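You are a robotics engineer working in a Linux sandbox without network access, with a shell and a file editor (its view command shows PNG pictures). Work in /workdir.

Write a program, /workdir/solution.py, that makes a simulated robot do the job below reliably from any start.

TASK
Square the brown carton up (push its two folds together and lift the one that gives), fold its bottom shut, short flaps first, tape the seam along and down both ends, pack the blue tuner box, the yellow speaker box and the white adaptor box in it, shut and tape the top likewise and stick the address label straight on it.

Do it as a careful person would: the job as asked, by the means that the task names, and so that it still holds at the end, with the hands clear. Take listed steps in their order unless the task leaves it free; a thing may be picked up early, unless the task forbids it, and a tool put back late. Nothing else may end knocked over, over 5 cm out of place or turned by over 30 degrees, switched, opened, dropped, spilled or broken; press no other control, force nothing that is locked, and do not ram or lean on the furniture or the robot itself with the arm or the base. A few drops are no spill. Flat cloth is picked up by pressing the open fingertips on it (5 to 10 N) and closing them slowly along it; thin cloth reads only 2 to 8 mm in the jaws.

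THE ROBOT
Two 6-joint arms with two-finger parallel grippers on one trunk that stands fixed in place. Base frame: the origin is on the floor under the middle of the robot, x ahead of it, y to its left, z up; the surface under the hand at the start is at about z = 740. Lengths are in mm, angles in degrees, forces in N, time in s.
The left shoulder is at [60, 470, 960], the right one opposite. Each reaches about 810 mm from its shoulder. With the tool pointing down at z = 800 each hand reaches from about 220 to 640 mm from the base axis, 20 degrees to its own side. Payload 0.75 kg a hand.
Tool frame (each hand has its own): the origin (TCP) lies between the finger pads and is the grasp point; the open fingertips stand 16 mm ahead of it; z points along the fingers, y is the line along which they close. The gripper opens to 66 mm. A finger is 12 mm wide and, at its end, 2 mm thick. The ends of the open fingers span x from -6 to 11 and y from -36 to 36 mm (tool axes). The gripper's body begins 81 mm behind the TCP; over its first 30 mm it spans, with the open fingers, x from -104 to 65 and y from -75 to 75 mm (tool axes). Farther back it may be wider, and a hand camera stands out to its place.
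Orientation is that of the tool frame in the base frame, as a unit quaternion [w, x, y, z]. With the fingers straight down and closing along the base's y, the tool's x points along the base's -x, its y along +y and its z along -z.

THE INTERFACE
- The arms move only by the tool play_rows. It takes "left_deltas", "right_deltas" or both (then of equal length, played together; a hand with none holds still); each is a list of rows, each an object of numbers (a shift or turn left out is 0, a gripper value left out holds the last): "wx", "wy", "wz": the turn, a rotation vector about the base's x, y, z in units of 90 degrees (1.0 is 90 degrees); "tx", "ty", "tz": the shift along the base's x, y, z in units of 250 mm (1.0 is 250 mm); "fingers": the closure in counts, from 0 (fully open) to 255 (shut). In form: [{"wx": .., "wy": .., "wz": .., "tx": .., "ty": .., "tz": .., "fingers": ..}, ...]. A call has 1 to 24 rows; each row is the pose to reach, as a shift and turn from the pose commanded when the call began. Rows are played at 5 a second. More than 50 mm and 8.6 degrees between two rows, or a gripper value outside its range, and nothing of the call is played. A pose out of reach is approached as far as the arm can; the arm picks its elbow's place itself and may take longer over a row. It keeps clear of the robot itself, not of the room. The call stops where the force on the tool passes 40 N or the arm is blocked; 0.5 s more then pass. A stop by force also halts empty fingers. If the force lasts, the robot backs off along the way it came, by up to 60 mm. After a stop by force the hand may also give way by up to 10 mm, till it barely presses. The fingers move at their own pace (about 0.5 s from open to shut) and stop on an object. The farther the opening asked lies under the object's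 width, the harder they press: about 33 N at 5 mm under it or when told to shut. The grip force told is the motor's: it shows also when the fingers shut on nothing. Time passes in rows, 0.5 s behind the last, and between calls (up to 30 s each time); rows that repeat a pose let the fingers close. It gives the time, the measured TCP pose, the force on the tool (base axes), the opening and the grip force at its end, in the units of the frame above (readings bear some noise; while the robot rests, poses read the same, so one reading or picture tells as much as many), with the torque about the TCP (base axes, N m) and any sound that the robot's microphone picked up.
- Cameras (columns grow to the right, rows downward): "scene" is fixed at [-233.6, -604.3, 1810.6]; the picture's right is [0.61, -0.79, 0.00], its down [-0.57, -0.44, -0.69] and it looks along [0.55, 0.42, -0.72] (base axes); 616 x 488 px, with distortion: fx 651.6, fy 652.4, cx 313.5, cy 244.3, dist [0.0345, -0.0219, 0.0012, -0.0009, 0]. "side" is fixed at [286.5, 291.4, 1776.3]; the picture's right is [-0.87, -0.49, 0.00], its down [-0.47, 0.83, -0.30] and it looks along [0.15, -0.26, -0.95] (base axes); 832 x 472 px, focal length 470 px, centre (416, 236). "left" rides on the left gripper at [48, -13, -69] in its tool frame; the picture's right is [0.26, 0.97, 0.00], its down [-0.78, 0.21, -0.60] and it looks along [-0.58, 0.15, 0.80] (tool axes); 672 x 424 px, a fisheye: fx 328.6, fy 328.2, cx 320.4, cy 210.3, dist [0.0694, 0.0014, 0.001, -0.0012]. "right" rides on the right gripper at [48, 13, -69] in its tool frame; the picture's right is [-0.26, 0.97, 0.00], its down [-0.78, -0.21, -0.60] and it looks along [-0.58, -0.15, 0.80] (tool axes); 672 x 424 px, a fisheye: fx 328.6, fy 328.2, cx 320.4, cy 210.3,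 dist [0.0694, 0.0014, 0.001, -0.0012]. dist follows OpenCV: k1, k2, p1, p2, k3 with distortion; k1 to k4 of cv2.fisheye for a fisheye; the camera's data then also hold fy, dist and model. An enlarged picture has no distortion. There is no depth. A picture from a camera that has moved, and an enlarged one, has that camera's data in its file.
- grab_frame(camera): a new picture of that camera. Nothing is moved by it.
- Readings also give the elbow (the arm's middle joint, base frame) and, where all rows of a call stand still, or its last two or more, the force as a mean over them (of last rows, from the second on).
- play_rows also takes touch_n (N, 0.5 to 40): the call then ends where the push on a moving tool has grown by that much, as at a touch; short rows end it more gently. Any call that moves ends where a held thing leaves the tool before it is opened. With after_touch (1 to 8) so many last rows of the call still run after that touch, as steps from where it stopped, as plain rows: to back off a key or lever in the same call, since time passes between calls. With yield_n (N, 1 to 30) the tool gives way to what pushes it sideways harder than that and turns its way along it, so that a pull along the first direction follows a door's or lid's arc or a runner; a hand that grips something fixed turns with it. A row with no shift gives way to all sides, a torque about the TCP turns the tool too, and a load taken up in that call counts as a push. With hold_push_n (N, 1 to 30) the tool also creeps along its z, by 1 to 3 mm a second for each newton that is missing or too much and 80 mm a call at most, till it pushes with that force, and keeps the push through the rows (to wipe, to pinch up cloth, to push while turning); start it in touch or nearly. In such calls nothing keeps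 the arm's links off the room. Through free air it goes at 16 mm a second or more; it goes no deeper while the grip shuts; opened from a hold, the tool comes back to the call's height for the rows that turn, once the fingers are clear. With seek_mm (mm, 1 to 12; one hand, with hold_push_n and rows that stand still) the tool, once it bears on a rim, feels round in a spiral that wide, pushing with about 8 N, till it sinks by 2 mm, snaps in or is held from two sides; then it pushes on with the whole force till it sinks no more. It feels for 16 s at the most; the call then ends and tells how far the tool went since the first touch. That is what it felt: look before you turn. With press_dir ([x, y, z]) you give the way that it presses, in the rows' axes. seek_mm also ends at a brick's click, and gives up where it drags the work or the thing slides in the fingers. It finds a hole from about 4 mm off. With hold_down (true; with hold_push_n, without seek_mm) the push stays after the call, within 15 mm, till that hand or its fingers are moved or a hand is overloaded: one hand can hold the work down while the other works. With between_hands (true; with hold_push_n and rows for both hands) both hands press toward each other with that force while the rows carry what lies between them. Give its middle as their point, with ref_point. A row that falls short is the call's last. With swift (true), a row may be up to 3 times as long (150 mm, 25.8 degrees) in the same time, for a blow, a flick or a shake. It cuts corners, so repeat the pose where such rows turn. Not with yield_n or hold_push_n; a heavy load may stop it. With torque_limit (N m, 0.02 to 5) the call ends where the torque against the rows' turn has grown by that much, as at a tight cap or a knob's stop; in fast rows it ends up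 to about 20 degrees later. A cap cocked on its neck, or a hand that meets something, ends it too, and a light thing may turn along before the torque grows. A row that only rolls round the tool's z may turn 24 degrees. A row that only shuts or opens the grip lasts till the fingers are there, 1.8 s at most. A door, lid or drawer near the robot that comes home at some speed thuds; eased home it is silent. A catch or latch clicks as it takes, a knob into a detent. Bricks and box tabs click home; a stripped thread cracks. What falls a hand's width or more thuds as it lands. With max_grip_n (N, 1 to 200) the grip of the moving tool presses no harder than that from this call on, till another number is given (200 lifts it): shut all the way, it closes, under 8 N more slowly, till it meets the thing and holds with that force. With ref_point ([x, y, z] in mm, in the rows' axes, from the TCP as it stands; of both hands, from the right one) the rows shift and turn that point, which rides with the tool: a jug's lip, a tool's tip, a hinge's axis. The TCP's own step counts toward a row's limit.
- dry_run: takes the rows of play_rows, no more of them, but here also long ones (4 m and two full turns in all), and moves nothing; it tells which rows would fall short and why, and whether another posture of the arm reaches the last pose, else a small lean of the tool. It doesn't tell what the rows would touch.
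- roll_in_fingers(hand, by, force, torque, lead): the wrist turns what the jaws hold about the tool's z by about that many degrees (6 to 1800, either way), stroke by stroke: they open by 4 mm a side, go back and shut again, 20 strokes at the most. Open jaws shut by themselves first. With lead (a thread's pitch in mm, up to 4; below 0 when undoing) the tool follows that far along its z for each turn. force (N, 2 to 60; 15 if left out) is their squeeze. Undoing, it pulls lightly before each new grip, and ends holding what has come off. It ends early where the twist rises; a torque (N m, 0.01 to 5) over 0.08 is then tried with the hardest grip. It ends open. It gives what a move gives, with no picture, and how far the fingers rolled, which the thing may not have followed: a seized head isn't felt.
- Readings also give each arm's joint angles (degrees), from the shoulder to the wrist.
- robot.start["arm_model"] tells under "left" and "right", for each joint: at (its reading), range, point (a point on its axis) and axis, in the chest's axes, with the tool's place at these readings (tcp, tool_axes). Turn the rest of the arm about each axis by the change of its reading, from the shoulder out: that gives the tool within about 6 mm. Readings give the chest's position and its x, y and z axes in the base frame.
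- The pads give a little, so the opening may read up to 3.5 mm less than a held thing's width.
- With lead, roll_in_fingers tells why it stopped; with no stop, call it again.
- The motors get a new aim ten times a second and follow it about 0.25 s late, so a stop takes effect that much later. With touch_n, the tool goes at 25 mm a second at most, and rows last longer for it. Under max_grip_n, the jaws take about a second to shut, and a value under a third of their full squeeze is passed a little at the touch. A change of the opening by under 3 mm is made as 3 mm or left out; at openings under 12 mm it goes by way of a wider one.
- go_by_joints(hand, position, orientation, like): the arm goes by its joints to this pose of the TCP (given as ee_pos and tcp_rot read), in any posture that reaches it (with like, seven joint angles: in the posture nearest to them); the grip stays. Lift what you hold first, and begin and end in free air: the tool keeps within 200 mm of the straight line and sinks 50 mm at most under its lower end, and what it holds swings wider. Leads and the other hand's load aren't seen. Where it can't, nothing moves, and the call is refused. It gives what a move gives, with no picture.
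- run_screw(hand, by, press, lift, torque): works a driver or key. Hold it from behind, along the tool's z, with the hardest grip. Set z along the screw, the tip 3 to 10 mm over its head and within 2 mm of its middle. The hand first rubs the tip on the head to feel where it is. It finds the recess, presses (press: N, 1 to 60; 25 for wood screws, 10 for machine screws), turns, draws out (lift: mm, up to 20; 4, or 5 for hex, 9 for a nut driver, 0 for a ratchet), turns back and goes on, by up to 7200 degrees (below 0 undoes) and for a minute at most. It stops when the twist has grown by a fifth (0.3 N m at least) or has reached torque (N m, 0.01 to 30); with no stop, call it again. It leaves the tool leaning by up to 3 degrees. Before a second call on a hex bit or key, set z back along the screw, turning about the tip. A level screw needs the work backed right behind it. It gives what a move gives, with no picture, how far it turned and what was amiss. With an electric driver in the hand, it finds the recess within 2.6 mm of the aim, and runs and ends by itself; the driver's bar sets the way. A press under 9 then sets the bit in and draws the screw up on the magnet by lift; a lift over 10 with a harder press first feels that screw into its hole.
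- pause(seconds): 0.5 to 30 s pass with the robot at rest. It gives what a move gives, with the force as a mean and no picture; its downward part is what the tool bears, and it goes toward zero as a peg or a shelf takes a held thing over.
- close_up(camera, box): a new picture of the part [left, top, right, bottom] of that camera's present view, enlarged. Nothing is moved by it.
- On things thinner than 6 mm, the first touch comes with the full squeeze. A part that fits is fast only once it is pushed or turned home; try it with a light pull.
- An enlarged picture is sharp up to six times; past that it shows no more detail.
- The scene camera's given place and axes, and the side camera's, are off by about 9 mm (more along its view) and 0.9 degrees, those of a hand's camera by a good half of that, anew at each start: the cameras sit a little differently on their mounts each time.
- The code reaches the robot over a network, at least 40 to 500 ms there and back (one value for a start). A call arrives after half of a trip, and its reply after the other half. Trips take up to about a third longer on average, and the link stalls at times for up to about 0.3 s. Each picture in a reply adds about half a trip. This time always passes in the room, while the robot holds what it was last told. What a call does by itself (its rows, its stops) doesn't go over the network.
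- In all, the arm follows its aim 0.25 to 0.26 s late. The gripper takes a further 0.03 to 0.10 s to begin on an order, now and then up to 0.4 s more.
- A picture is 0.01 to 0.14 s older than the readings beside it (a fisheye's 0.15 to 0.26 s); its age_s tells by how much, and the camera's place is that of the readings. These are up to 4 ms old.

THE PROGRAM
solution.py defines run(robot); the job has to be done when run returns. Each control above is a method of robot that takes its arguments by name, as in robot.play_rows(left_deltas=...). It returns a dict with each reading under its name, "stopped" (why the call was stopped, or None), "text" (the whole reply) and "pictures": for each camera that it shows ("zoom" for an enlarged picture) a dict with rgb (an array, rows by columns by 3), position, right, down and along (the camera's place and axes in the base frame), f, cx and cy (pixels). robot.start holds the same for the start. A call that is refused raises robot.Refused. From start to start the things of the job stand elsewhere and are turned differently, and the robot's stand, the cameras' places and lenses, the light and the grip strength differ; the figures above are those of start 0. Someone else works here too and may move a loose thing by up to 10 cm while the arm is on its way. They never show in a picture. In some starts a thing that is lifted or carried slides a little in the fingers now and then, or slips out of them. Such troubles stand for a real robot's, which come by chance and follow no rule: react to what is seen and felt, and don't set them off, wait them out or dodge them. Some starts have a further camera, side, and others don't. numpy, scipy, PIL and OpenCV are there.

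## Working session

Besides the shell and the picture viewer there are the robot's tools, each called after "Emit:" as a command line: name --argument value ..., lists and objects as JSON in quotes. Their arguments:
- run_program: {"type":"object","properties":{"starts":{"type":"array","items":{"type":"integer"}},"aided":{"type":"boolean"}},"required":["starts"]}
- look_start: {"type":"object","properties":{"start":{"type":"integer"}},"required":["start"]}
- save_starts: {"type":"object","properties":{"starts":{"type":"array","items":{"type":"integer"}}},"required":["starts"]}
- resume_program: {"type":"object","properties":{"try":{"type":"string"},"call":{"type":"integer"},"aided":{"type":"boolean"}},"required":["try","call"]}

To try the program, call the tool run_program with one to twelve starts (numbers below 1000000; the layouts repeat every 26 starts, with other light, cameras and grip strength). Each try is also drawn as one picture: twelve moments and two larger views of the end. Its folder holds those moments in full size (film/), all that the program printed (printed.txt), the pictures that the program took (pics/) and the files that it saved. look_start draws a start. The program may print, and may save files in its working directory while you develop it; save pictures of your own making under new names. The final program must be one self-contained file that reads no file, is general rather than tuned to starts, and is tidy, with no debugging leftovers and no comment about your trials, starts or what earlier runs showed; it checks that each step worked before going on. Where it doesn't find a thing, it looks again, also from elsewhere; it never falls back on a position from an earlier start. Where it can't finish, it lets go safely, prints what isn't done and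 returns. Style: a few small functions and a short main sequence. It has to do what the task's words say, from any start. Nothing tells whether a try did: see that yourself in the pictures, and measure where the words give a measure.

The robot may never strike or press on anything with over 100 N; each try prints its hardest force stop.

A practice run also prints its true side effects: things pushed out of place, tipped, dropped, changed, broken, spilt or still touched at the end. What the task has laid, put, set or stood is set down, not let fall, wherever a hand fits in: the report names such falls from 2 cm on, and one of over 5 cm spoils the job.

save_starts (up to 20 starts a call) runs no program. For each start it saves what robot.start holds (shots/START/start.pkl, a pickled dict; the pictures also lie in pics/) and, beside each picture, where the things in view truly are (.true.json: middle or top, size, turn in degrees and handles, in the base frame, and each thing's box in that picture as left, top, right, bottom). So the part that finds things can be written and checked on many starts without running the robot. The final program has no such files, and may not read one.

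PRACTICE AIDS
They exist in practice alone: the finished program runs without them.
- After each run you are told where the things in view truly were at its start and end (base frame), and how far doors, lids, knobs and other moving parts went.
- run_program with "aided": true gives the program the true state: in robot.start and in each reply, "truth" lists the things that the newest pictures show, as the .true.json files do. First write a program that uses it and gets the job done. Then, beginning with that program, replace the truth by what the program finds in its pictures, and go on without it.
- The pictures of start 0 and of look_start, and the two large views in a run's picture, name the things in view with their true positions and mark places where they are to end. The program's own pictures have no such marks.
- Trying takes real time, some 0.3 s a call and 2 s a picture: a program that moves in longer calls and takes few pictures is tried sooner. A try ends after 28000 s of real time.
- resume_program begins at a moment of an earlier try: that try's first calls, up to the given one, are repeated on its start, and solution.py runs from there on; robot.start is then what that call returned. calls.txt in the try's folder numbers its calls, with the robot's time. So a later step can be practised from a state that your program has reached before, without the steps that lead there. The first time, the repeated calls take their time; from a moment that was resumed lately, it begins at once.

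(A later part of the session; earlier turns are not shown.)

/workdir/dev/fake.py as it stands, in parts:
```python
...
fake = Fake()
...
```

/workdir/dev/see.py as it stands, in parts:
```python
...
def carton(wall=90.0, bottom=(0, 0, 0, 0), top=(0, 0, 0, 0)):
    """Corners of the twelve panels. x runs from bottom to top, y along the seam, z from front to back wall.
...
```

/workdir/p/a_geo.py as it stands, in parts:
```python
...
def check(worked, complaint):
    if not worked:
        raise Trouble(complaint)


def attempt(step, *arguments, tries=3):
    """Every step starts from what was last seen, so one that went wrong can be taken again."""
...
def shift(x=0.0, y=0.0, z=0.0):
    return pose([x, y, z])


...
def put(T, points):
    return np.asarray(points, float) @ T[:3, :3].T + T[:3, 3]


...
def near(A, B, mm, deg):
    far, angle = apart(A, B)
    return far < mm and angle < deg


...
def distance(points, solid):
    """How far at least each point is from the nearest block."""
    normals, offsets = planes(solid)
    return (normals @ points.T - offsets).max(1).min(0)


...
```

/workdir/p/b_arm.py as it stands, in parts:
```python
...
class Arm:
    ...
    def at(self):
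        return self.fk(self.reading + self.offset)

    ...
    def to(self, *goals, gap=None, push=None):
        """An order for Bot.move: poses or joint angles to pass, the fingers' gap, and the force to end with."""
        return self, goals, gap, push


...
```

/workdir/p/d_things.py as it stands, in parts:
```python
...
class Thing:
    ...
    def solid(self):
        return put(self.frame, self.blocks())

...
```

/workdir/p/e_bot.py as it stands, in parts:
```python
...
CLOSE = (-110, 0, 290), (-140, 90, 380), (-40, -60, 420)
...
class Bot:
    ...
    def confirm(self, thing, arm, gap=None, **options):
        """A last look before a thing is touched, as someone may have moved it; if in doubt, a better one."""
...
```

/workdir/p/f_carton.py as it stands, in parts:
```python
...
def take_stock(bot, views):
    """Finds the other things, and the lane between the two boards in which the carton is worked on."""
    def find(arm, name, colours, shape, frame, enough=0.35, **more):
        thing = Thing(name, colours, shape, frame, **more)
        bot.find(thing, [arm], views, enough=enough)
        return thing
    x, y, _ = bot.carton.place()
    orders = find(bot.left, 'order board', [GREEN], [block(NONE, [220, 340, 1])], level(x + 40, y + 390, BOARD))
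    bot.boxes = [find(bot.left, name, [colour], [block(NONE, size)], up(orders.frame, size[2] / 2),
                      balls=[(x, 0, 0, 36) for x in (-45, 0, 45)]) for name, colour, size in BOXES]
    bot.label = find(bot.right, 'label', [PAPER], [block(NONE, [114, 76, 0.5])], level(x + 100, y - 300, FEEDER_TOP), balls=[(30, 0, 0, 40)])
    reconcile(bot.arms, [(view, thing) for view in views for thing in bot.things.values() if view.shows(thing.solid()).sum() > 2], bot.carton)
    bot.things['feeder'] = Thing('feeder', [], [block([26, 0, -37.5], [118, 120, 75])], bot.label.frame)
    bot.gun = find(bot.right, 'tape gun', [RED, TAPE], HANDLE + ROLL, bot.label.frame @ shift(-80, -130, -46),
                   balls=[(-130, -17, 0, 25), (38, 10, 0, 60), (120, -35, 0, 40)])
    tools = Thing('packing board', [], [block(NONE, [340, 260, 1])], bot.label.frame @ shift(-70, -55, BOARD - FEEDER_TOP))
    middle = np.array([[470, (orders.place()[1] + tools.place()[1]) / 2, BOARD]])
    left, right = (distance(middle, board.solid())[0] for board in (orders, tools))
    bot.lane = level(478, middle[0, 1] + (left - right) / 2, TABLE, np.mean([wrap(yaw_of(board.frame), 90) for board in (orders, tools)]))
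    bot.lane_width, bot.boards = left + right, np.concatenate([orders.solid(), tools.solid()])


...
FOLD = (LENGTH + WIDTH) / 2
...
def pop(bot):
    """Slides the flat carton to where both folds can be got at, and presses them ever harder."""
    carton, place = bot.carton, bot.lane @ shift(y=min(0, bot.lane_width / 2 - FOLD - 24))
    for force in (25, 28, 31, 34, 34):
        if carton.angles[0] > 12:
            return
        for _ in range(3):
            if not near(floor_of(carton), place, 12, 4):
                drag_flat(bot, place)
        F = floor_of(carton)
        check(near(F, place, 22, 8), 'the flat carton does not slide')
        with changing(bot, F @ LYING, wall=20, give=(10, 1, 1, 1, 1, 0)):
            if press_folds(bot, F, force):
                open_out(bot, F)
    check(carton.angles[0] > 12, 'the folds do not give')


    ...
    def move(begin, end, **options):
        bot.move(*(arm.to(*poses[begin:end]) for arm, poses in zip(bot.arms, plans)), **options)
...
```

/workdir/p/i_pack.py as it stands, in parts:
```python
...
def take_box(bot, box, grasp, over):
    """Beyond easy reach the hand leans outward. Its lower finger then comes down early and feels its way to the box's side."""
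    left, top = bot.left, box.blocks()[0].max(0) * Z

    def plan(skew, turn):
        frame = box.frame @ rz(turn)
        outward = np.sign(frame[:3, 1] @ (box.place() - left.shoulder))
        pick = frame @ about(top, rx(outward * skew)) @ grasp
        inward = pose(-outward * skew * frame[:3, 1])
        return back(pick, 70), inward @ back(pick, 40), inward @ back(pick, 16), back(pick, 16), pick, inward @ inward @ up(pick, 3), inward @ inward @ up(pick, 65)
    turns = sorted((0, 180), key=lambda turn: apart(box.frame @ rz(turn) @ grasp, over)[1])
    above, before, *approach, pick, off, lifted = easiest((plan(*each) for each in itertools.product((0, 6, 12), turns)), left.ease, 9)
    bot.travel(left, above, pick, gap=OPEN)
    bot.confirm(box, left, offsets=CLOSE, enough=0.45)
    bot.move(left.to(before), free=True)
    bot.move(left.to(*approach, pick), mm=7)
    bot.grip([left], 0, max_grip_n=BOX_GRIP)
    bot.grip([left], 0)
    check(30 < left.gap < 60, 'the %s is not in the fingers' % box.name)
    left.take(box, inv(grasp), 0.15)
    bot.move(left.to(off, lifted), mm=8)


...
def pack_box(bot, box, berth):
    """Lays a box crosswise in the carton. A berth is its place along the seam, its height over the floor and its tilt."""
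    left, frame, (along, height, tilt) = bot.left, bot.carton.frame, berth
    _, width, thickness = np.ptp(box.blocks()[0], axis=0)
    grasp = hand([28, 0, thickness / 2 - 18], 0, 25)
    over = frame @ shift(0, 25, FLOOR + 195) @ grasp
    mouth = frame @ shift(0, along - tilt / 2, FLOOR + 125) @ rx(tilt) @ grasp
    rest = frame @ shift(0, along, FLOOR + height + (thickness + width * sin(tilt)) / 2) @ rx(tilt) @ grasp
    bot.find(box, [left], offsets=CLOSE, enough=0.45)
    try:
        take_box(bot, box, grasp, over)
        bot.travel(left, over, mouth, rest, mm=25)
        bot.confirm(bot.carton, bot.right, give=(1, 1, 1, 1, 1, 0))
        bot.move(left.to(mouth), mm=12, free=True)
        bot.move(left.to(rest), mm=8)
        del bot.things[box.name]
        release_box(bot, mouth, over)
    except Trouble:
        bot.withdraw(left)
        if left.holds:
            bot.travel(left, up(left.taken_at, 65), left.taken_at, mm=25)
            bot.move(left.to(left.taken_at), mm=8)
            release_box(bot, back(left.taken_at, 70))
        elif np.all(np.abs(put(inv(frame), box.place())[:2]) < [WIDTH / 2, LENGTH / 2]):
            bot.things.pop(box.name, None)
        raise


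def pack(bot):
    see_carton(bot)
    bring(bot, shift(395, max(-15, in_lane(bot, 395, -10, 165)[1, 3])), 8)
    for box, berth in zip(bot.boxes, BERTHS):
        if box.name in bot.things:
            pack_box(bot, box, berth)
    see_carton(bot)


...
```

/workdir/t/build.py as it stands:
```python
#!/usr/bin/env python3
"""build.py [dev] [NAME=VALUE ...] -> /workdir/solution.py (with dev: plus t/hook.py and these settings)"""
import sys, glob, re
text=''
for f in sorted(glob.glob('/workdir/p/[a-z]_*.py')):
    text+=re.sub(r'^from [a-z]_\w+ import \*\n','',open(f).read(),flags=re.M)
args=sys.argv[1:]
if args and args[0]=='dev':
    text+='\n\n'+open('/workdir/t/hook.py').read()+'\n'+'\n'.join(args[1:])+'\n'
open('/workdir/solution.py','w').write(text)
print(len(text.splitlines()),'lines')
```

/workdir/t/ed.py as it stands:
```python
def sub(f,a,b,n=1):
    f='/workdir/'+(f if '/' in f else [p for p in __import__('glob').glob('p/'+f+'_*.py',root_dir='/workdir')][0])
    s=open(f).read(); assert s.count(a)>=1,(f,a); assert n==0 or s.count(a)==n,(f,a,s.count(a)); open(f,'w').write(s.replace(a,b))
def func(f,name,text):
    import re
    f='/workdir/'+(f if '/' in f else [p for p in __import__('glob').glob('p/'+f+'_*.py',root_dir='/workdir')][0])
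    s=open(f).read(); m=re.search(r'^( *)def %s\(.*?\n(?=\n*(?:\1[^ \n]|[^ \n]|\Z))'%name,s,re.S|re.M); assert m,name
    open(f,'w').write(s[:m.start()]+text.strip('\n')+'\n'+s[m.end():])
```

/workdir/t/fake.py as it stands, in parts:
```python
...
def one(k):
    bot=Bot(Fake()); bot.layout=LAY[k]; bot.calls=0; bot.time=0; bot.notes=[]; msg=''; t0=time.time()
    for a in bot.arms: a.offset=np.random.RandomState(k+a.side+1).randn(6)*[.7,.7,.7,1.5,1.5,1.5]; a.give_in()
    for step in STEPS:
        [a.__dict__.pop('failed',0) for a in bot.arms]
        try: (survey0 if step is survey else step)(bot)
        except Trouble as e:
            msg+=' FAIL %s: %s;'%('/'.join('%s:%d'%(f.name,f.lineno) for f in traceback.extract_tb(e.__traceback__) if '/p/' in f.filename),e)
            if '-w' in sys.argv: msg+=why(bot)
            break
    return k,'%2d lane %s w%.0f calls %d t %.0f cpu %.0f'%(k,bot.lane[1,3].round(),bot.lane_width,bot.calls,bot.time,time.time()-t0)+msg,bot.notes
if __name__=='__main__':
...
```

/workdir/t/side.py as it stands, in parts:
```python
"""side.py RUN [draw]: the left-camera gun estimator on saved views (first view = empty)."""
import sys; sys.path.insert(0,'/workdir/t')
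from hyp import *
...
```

Emit:
resume_program --try "073_start33" --call 314 --aided true

```text
start 33: the program ran to its end; ended at 924 s after 94 calls; force stops 0; side effects: none; picture: runs/076_start33/film.png
truly, at the start (base frame, mm): brown carton middle [391.0, 70.0, 742.0], turned -90.0 degrees; blue tuner box middle [547.0, 318.0, 768.0], turned -86.0 degrees; brown carton inside top [346.0, 70.0, 829.0], turned -90.0 degrees; yellow speaker box middle [452.0, 317.0, 766.0], turned -89.0 degrees; white adaptor box middle [352.0, 316.0, 772.0], turned -92.0 degrees; address label middle [513.0, -354.0, 823.0], turned -95.0 degrees; brown carton back wall middle [391.0, -100.0, 752.0], turned to 178.0 degrees (shut 90.0, open 0.0); brown carton back bottom flap middle [298.0, -100.0, 752.0], turned to 0.1 degrees (shut 90.0, open 0.0); brown carton back top flap middle [485.0, -99.0, 752.0], turned to 0.1 degrees (shut 90.0, open 0.0); brown carton front bottom flap middle [297.0, 69.0, 742.0], turned to -0.0 degrees (shut 90.0, open 0.0); brown carton left wall middle [390.0, 105.0, 749.0], turned to 2.0 degrees (shut 90.0, open 0.0); brown carton left bottom flap middle [300.0, 105.0, 749.0], turned to 0.1 degrees (shut 90.0, open 0.0); brown carton front top flap middle [484.0, 70.0, 742.0], turned to -0.0 degrees (shut 90.0, open 0.0); order board middle [442.0, 317.0, 744.0], turned -89.0 degrees; brown carton left top flap middle [480.0, 106.0, 749.0], turned to 0.1 degrees (shut 90.0, open 0.0); label feeder middle [539.0, -356.0, 785.0], turned -95.0 degrees
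truly, at the end (base frame, mm): brown carton middle [484.0, -4.0, 792.0], turned -89.0 degrees; blue tuner box middle [397.0, 54.0, 767.0], turned 0.0 degrees; brown carton inside top [397.0, -5.0, 748.0], turned -89.0 degrees; yellow speaker box middle [400.0, 65.0, 805.0], turned -2.0 degrees; white adaptor box middle [394.0, -13.0, 768.0], turned -180.0 degrees; address label middle [513.0, -354.0, 823.0], turned -95.0 degrees; brown carton left top flap middle [395.0, 115.0, 882.0], turned to -1.5 degrees (shut 90.0, open 0.0); brown carton right top flap middle [398.0, -129.0, 882.0], turned to 0.6 degrees (shut 90.0, open 0.0); brown carton back top flap middle [310.0, -12.0, 886.0], turned to -0.1 degrees (shut 90.0, open 0.0); brown carton front top flap middle [483.0, -4.0, 886.0], turned to 0.9 degrees (shut 90.0, open 0.0); brown carton left wall middle [396.0, 114.0, 792.0], turned to 87.8 degrees (shut 90.0, open 0.0); brown carton right wall middle [398.0, -130.0, 792.0], turned to 87.8 degrees (shut 90.0, open 0.0); brown carton back wall middle [310.0, -12.0, 792.0], turned to 92.2 degrees (shut 90.0, open 0.0); brown carton left bottom flap middle [398.0, 71.0, 746.0], turned to 90.0 degrees (shut 90.0, open 0.0); brown carton right bottom flap middle [396.0, -87.0, 747.0], turned to 92.1 degrees (shut 90.0, open 0.0); brown carton back bottom flap middle [353.0, -12.0, 742.0], turned to 90.3 degrees (shut 90.0, open 0.0)
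truly, parts that move: brown carton back wall turns from 90 (shut) to 0 (open) degrees: 178 at the start, 45 to 178 on the way, 92.2 at the end; brown carton back bottom flap turns from 90 (shut) to 0 (open) degrees: 0.1 at the start, -9.7 to 90.4 on the way, 90.3 at the end; brown carton back top flap turns from 90 (shut) to 0 (open) degrees: 0.1 at the start, -1.9 to 2.3 on the way, -0.1 at the end; brown carton front bottom flap turns from 90 (shut) to 0 (open) degrees: -0 at the start, -2.6 to 90.4 on the way, 90.2 at the end; brown carton left wall turns from 90 (shut) to 0 (open) degrees: 2 at the start, 2 to 135 on the way, 87.8 at the end; brown carton left bottom flap turns from 90 (shut) to 0 (open) degrees: 0.1 at the start, 0.1 to 167.9 on the way, 90 at the end; brown carton front top flap turns from 90 (shut) to 0 (open) degrees: -0 at the start, -0.6 to 2.1 on the way, 0.9 at the end; brown carton left top flap turns from 90 (shut) to 0 (open) degrees: 0.1 at the start, -1.5 to 0.1 on the way, -1.5 at the end
pack again: stopped in row 4 (left hand): the held thing left the tool; the commanded pose is now the measured one
```

Emit:
resume_program --try "073_start29" --call 313 --aided true

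```text
start 29: the program ran to its end; ended at 947 s after 77 calls; force stops 0; side effects: none; picture: runs/077_start29/film.png
truly, at the start (base frame, mm): brown carton middle [452.0, 1.0, 743.0], turned -78.0 degrees; blue tuner box middle [570.0, 303.0, 768.0], turned -82.0 degrees; brown carton inside top [409.0, -7.0, 830.0], turned -78.0 degrees; yellow speaker box middle [475.0, 296.0, 766.0], turned -86.0 degrees; white adaptor box middle [376.0, 289.0, 772.0], turned -89.0 degrees; address label middle [545.0, -349.0, 823.0], turned -93.0 degrees; brown carton front bottom flap middle [360.0, -18.0, 743.0], turned to -0.1 degrees (shut 90.0, open 0.0); brown carton left bottom flap middle [357.0, 17.0, 750.0], turned to 0.1 degrees (shut 90.0, open 0.0); brown carton back bottom flap middle [395.0, -184.0, 754.0], turned to -0.0 degrees (shut 90.0, open 0.0); brown carton left wall middle [445.0, 36.0, 749.0], turned to 2.0 degrees (shut 90.0, open 0.0); brown carton right bottom flap middle [406.0, -218.0, 748.0], turned to 0.4 degrees (shut 90.0, open 0.0); brown carton back wall middle [487.0, -165.0, 754.0], turned to 178.0 degrees (shut 90.0, open 0.0); brown carton right wall middle [494.0, -200.0, 747.0], turned to 2.0 degrees (shut 90.0, open 0.0); brown carton front top flap middle [544.0, 20.0, 743.0], turned to 0.2 degrees (shut 90.0, open 0.0); brown carton left top flap middle [533.0, 54.0, 749.0], turned to 0.1 degrees (shut 90.0, open 0.0); brown carton back top flap middle [579.0, -146.0, 753.0], turned to 0.0 degrees (shut 90.0, open 0.0)
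truly, at the end (base frame, mm): brown carton middle [473.0, -1.0, 792.0], turned -89.0 degrees; blue tuner box middle [386.0, 54.0, 767.0], turned 0.0 degrees; brown carton inside top [387.0, -2.0, 748.0], turned -89.0 degrees; yellow speaker box middle [386.0, 65.0, 805.0], turned -2.0 degrees; white adaptor box middle [388.0, -11.0, 770.0], turned 1.0 degrees; address label middle [545.0, -349.0, 823.0], turned -93.0 degrees; brown carton left top flap middle [385.0, 117.0, 882.0], turned to -0.3 degrees (shut 90.0, open 0.0); brown carton right top flap middle [389.0, -127.0, 882.0], turned to 0.7 degrees (shut 90.0, open 0.0); brown carton back top flap middle [300.0, -10.0, 886.0], turned to -0.1 degrees (shut 90.0, open 0.0); brown carton left wall middle [385.0, 117.0, 792.0], turned to 87.8 degrees (shut 90.0, open 0.0); brown carton front top flap middle [473.0, -1.0, 886.0], turned to 0.5 degrees (shut 90.0, open 0.0); brown carton right wall middle [388.0, -127.0, 792.0], turned to 87.8 degrees (shut 90.0, open 0.0); brown carton back wall middle [300.0, -10.0, 792.0], turned to 92.2 degrees (shut 90.0, open 0.0); brown carton left bottom flap middle [387.0, 73.0, 746.0], turned to 90.0 degrees (shut 90.0, open 0.0); brown carton right bottom flap middle [386.0, -84.0, 746.0], turned to 90.0 degrees (shut 90.0, open 0.0); brown carton back bottom flap middle [343.0, -9.0, 742.0], turned to 90.3 degrees (shut 90.0, open 0.0)
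truly, parts that move: brown carton front bottom flap turns from 90 (shut) to 0 (open) degrees: -0.1 at the start, -0.1 to 90.2 on the way, 90.2 at the end; brown carton left bottom flap turns from 90 (shut) to 0 (open) degrees: 0.1 at the start, 0.1 to 90.6 on the way, 90 at the end; brown carton back bottom flap turns from 90 (shut) to 0 (open) degrees: -0 at the start, -0 to 90.3 on the way, 90.3 at the end; brown carton left wall turns from 90 (shut) to 0 (open) degrees: 2 at the start, 2 to 87.8 on the way, 87.8 at the end; brown carton right bottom flap turns from 90 (shut) to 0 (open) degrees: 0.4 at the start, 0.4 to 92.4 on the way, 90 at the end; brown carton back wall turns from 90 (shut) to 0 (open) degrees: 178 at the start, 92.2 to 178 on the way, 92.2 at the end; brown carton right wall turns from 90 (shut) to 0 (open) degrees: 2 at the start, 2 to 87.8 on the way, 87.8 at the end; brown carton front top flap turns from 90 (shut) to 0 (open) degrees: 0.2 at the start, 0.2 to 0.5 on the way, 0.5 at the end
```

```bash
cd /workdir && grep -E "take_box/grip|RETRY|STOP|FAILED" runs/07[67]*/log.txt | cut -c6-120
```

```text
076_start33/log.txt:  #338 t765 take_box/grip l tip[550 287 771] e[2 0 1][0 0 0] gap47.9/25 q[11 42 83 31 52 -94]  
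076_start33/log.txt:  #339 t766 take_box/grip l tip[550 286 771] e[2 -1 1][0 0 0] gap47.9/24 q[11 42 83 31 52 -94] 
076_start33/log.txt:  #341 t771 pack_box/travel l tip[563 283 917] e[165 -93 -278][3 33 -10] gap0.0/19 q[11 27 81 2
076_start33/log.txt:RETRY pack again: stopped in row 4 (left hand): the held thing left the tool; the commanded pos
076_start33/log.txt:  #356 t794 take_box/grip l tip[577 243 771] e[1 0 1][0 0 0] gap47.9/25 q[15 49 70 29 55 -85]  
076_start33/log.txt:  #357 t796 take_box/grip l tip[578 242 772] e[1 -1 2][0 0 0] gap47.9/25 q[15 49 70 29 55 -85] 
076_start33/log.txt:  #374 t841 take_box/grip l tip[451 286 766] e[0 -1 0][0 0 0] gap40.2/25 q[13 31 108 38 42 -105
076_start33/log.txt:  #375 t842 take_box/grip l tip[451 286 766] e[0 -1 0][0 0 0] gap40.2/25 q[13 31 108 38 42 -105
076_start33/log.txt:  #392 t887 take_box/grip l tip[352 342 777] e[0 0 -1][0 0 0] gap52.5/25 q[37 24 118 -25 55 142
076_start33/log.txt:  #393 t888 take_box/grip l tip[352 342 777] e[0 0 -1][0 0 0] gap52.5/25 q[37 24 118 -25 55 142
077_start29/log.txt:  #337 t808 take_box/grip l tip[587 265 770] e[1 -1 0][0 0 0] gap47.8/24 q[12 49 70 29 56 -86] 
077_start29/log.txt:  #338 t810 take_box/grip l tip[588 265 771] e[2 -1 1][0 0 0] gap47.8/25 q[12 49 70 29 56 -86] 
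077_start29/log.txt:  #355 t857 take_box/grip l tip[492 260 767] e[2 0 1][0 0 0] gap40.3/25 q[16 36 98 36 43 -97]  
077_start29/log.txt:  #356 t858 take_box/grip l tip[492 260 767] e[2 0 1][0 0 0] gap40.3/25 q[16 36 98 36 43 -97]  
077_start29/log.txt:  #373 t904 take_box/grip l tip[391 254 778] e[2 -1 0][0 0 0] gap52.5/25 q[21 23 120 43 35 -104
077_start29/log.txt:  #374 t906 take_box/grip l tip[391 254 778] e[2 -1 0][0 0 0] gap52.5/25 q[21 23 120 43 35 -104
```

```bash
cd /workdir && grep -h -o -E " [lr] tip.*gap[0-9.]*/[0-9]*" runs/07[67]*/log.txt | sed 's/tip.*gap//' | awk -F/ '$2>3' | sort | uniq -c | tr '\n' ';'; grep -rhi -E "crush|spoil|squash|dent" runs/*/*.txt 2>/dev/null | cut -c1-200 | sort | uniq -c | head -5; ls runs/077_start29
```

```text
      3  l 0.0/19;      2  l 0.0/20;      5  l 40.2/24;     11  l 40.2/25;      2  l 40.3/25;      6  l 47.8/24;      3  l 47.8/25;      3  l 47.9/24;      9  l 47.9/25;      3  l 52.4/24;      1  l 52.4/25;      1  l 52.5/24;     12  l 52.5/25;      3  r 2.4/25;      3  r 2.6/25;calls.txt
film
film.png
log.txt
peek_389.jpg
pics
printed.txt
solution.py
step_11.pkl
steps.txt
```

```bash
cd /workdir && cat > /tmp/e.py <<'E'
import sys; sys.path.insert(0,'/workdir/t')
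from ed import *
sub('i',"""    bot.confirm(box, left, offsets=CLOSE, enough=0.45)
    bot.move(left.to(before), free=True)
    bot.move(left.to(*approach, pick), mm=7)
""","""    bot.move(left.to(before), free=True)
    bot.confirm(box, left, offsets=CLOSE, enough=0.45)
    bot.move(left.to(*approach, pick), mm=7)
    check(near(left.at(), pick, 11, 7), 'the fingers do not get round the %s' % box.name)
""")
sub('i',"""    left, frame, (along, height, tilt) = bot.left, bot.carton.frame, berth
""","""    if box.name not in bot.things:
        return
    left, frame, (along, height, tilt) = bot.left, bot.carton.frame, berth
""")
sub('i',"""        if box.name in bot.things:
            pack_box(bot, box, berth)
""","""        attempt(pack_box, bot, box, berth)
""")
E
python3 /tmp/e.py; grep -h "take_box l" runs/07[1-3]*/log.txt | sed -e 's/.* e\[//' -e 's/\] gap.*//' -e 's/\]\[/ /' | awk '{d=sqrt($1*$1+$2*$2+$3*$3); printf "%d\n", d}' | sort -n | uniq -c | tr '\n' ';'; echo; sed -n '/== 1 pop/,/RETRY/p' runs/072_start34/log.txt | cut -c1-150 | tail -12; grep -E "take_stock|FIND #19 " runs/072_start34/log.txt | cut -c1-140 | head -3
```

```text
     11 0;    116 1;     45 2;     22 3;      2 4;      1 5;      3 6;      1 7;      1 18;      1 20;      1 22;
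  #45 t115 pop/withdraw l tip[447 277 748] e[1 0 0][0 0 0] gap0.0 q[16 33 107 34 39 80]  
  #46 t116 pop/withdraw l tip[451 285 778] e[5 0 7][0 -1 0] gap0.0 q[15 28 108 32 41 82]  
  #47 t118 pop/withdraw l tip[451 286 828] e[5 0 7][0 -1 0] gap0.0 q[15 22 107 28 49 87]  
  #48 t120 pop/withdraw l tip[453 285 878] e[6 0 8][0 -1 0] gap0.0 q[15 17 103 25 56 92]  
  #49 t121 pop/withdraw r tip[447 -147 749] e[0 -1 1][0 0 0] gap39.9 q[37 42 84 8 50 33]  
  #50 t122 pop/withdraw r tip[451 -149 783] e[4 0 10][1 -1 0] gap39.9 q[37 38 84 7 53 33]  
  #51 t124 pop/withdraw r tip[453 -149 832] e[6 0 9][1 -1 -1] gap39.9 q[37 34 81 7 60 34]  
  #52 t126 pop/withdraw r tip[454 -149 882] e[7 0 10][0 -1 -1] gap39.9 q[37 30 77 6 68 35]  
  #53 t131 see_carton/travel l tip[396 222 1090] e[5 -1 9][-1 1 -1] gap65.9 q[25 8 74 22 95 -13]  
  #54 t134 see_carton/travel r tip[398 -116 1091] e[7 2 13][1 0 0] gap65.9 q[37 20 57 21 94 1]  
FIND #56 see/see_carton carton at [482 54 746] yaw 0.2 moved [0 0 -27][0 0 0] [1 0 0 0 0 0] found 0.95 0.95 cpu 1.1 | true-est [1 1 1] rot [-0.1 -0.2 
RETRY pop again: stopped in row 3 (left hand): the force on the tool passed its limit at 40 N (the readings are from after the stop); the commanded po
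FIND #20 survey/take_stock order board at [434 451 748] yaw 10.6 moved [-19 46 0][0 0 11] [] found 0.72 cpu 0.7 | true-est [-1 -3 -4] yaw -0
FIND #20 survey/take_stock blue tuner box at [413 561 768] yaw 7.4 moved [-21 110 0][0 0 -3] [] found 0.00 0.47 0.48 cpu 2.5 | true-est [1 -
FIND #20 survey/take_stock yellow speaker box at [433 461 766] yaw 10.9 moved [-1 11 0][0 0 0] [] found 0.47 0.46 0.45 cpu 2.4 | true-est [-
```

```bash
cd /workdir && grep -E "^  #4[2-4] " runs/072_start34/log.txt | cut -c1-110; grep -E "^  #4[2-4] |^FIND #4[01]" runs/072_start34/log.txt | grep FIND | cut -c1-170; grep -h "press_folds l" runs/07[1-3]*/log.txt | grep "P\[.*-10 -7\]" | sed 's/.*tip/tip/' | cut -c1-42 | awk 'NR%2==1' | paste - - - | head -8; grep "label at" runs/072_start34/log.txt | head -1 | cut -c1-120
```

```text
  #42 t110 press_folds/travel r tip[451 -146 794] e[1 0 2][0 0 0] gap30.0 q[37 38 82 7 55 33]  
  #43 t112 pop/press_folds l tip[446 277 747] e[-3 2 6][0 0 0] gap0.0 q[16 33 108 34 39 80] P[0 0 -7]  
  #43 t112 pop/press_folds r tip[446 -151 747] e[-4 -4 -5][-1 1 0] gap30.2 q[37 42 84 8 50 32] P[0 0 -9]  
  #44 t114 pop/press_folds l tip[446 277 747] e[-3 11 6][0 1 0] gap0.0 q[16 33 108 34 39 80] P[0 -10 -7]  STOP
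  #44 t114 pop/press_folds r tip[446 -146 748] e[-4 -10 -4][-1 1 0] gap29.8 q[37 43 83 8 51 33] P[0 10 -10]  S
FIND #40 see/see_carton carton at [482 54 747] yaw 0.2 moved [4 3 0][0 0 -1] [2 0 0 0 0 0] found 0.88 0.88 cpu 1.4 | true-est [1 -1 0] rot [-0. -0. -0.] res 0 wall [2] b:
FIND #408 pack_box/confirm carton at [395 -3 793] yaw 0.1 moved [0 0 0][0 0 0] [92 0 0 3 1 90] found 1.00 cpu 0.3 | true-est [0 0 0] rot [ 0. -0. -0.] res 0 wall [88] b:9
FIND #414 pack/pack_box white adaptor box at [450 360 772] yaw 7.9 moved [2 -2 0][0 0 1] [] found 1.04 cpu 0.1 | true-est [1 0 0] yaw 0.1 tilt 0
FIND #416 take_box/confirm white adaptor box at [434 358 772] yaw 8.2 moved [-16 -2 0][0 0 0] [] found 0.72 cpu 0.1 | true-est [17 2 0] yaw -0.2 tilt 0
FIND #418 take_box/confirm white adaptor box at [451 360 772] yaw 7.9 moved [17 2 0][0 0 0] [] found 1.00 cpu 0.1 | true-est [0 0 0] yaw 0.1 tilt 0
tip[444 110 740] e[-2 0 0][1 0 0] gap0.0 q	tip[490 262 741] e[0 1 0][0 0 0] gap0.0 q[	tip[470 338 739] e[-3 6 -2][1 1 0] gap0.0 
tip[437 321 738] e[-2 3 -2][0 0 0] gap0.0 	tip[446 277 747] e[-3 11 6][0 1 0] gap0.0 	tip[469 258 739] e[0 1 -2][0 0 0] gap0.0 q
tip[448 90 741] e[-1 2 0][0 0 0] gap0.0 q[	tip[432 258 738] e[-2 -1 -3][0 0 -1] gap0.	tip[455 168 740] e[-3 -2 -1][0 0 -1] gap0.
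tip[457 176 741] e[-2 -3 0][0 0 0] gap0.0 	tip[430 212 739] e[-1 0 -2][0 0 0] gap0.0 	tip[462 257 740] e[-1 -2 -1][0 0 0] gap0.0
FIND #20 survey/take_stock label at [561 -255 823] yaw -8.4 moved [49 31 0][0 0 -8] [] found 0.85 cpu 0.5 | true-est [-3
```

```bash
cd /workdir && cat > /tmp/e.py <<'E'
import sys; sys.path.insert(0,'/workdir/t')
from ed import *
sub('f',"""    bot.lane_width, bot.boards = left + right, np.concatenate([orders.solid(), tools.solid()])
""","""    bot.boards = np.concatenate([orders.solid(), tools.solid()])
""")
sub('f',"""    carton, place = bot.carton, bot.lane @ shift(y=min(0, bot.lane_width / 2 - FOLD - 24))
""","""    room = distance(put(bot.lane, [[-32, 0, 8]]), bot.boards[:1])[0]
    carton, place = bot.carton, bot.lane @ shift(y=min(0, room - FOLD - 29))
""")
sub('t/fake.py',"w%.0f calls","calls"); sub('t/fake.py',"bot.lane_width,","")
E
python3 /tmp/e.py; python3 t/fake.py -q 8 9 17 2 | cut -c1-150; python3 t/build.py dev TRIES=4
```

```text
 8 lane 61.0 calls 427 t 1280 cpu 9
 9 lane 58.0 calls 427 t 1279 cpu 9
17 lane -118.0 calls 429 t 1287 cpu 8
 2 lane 45.0 calls 426 t 1273 cpu 8
1948 lines
```

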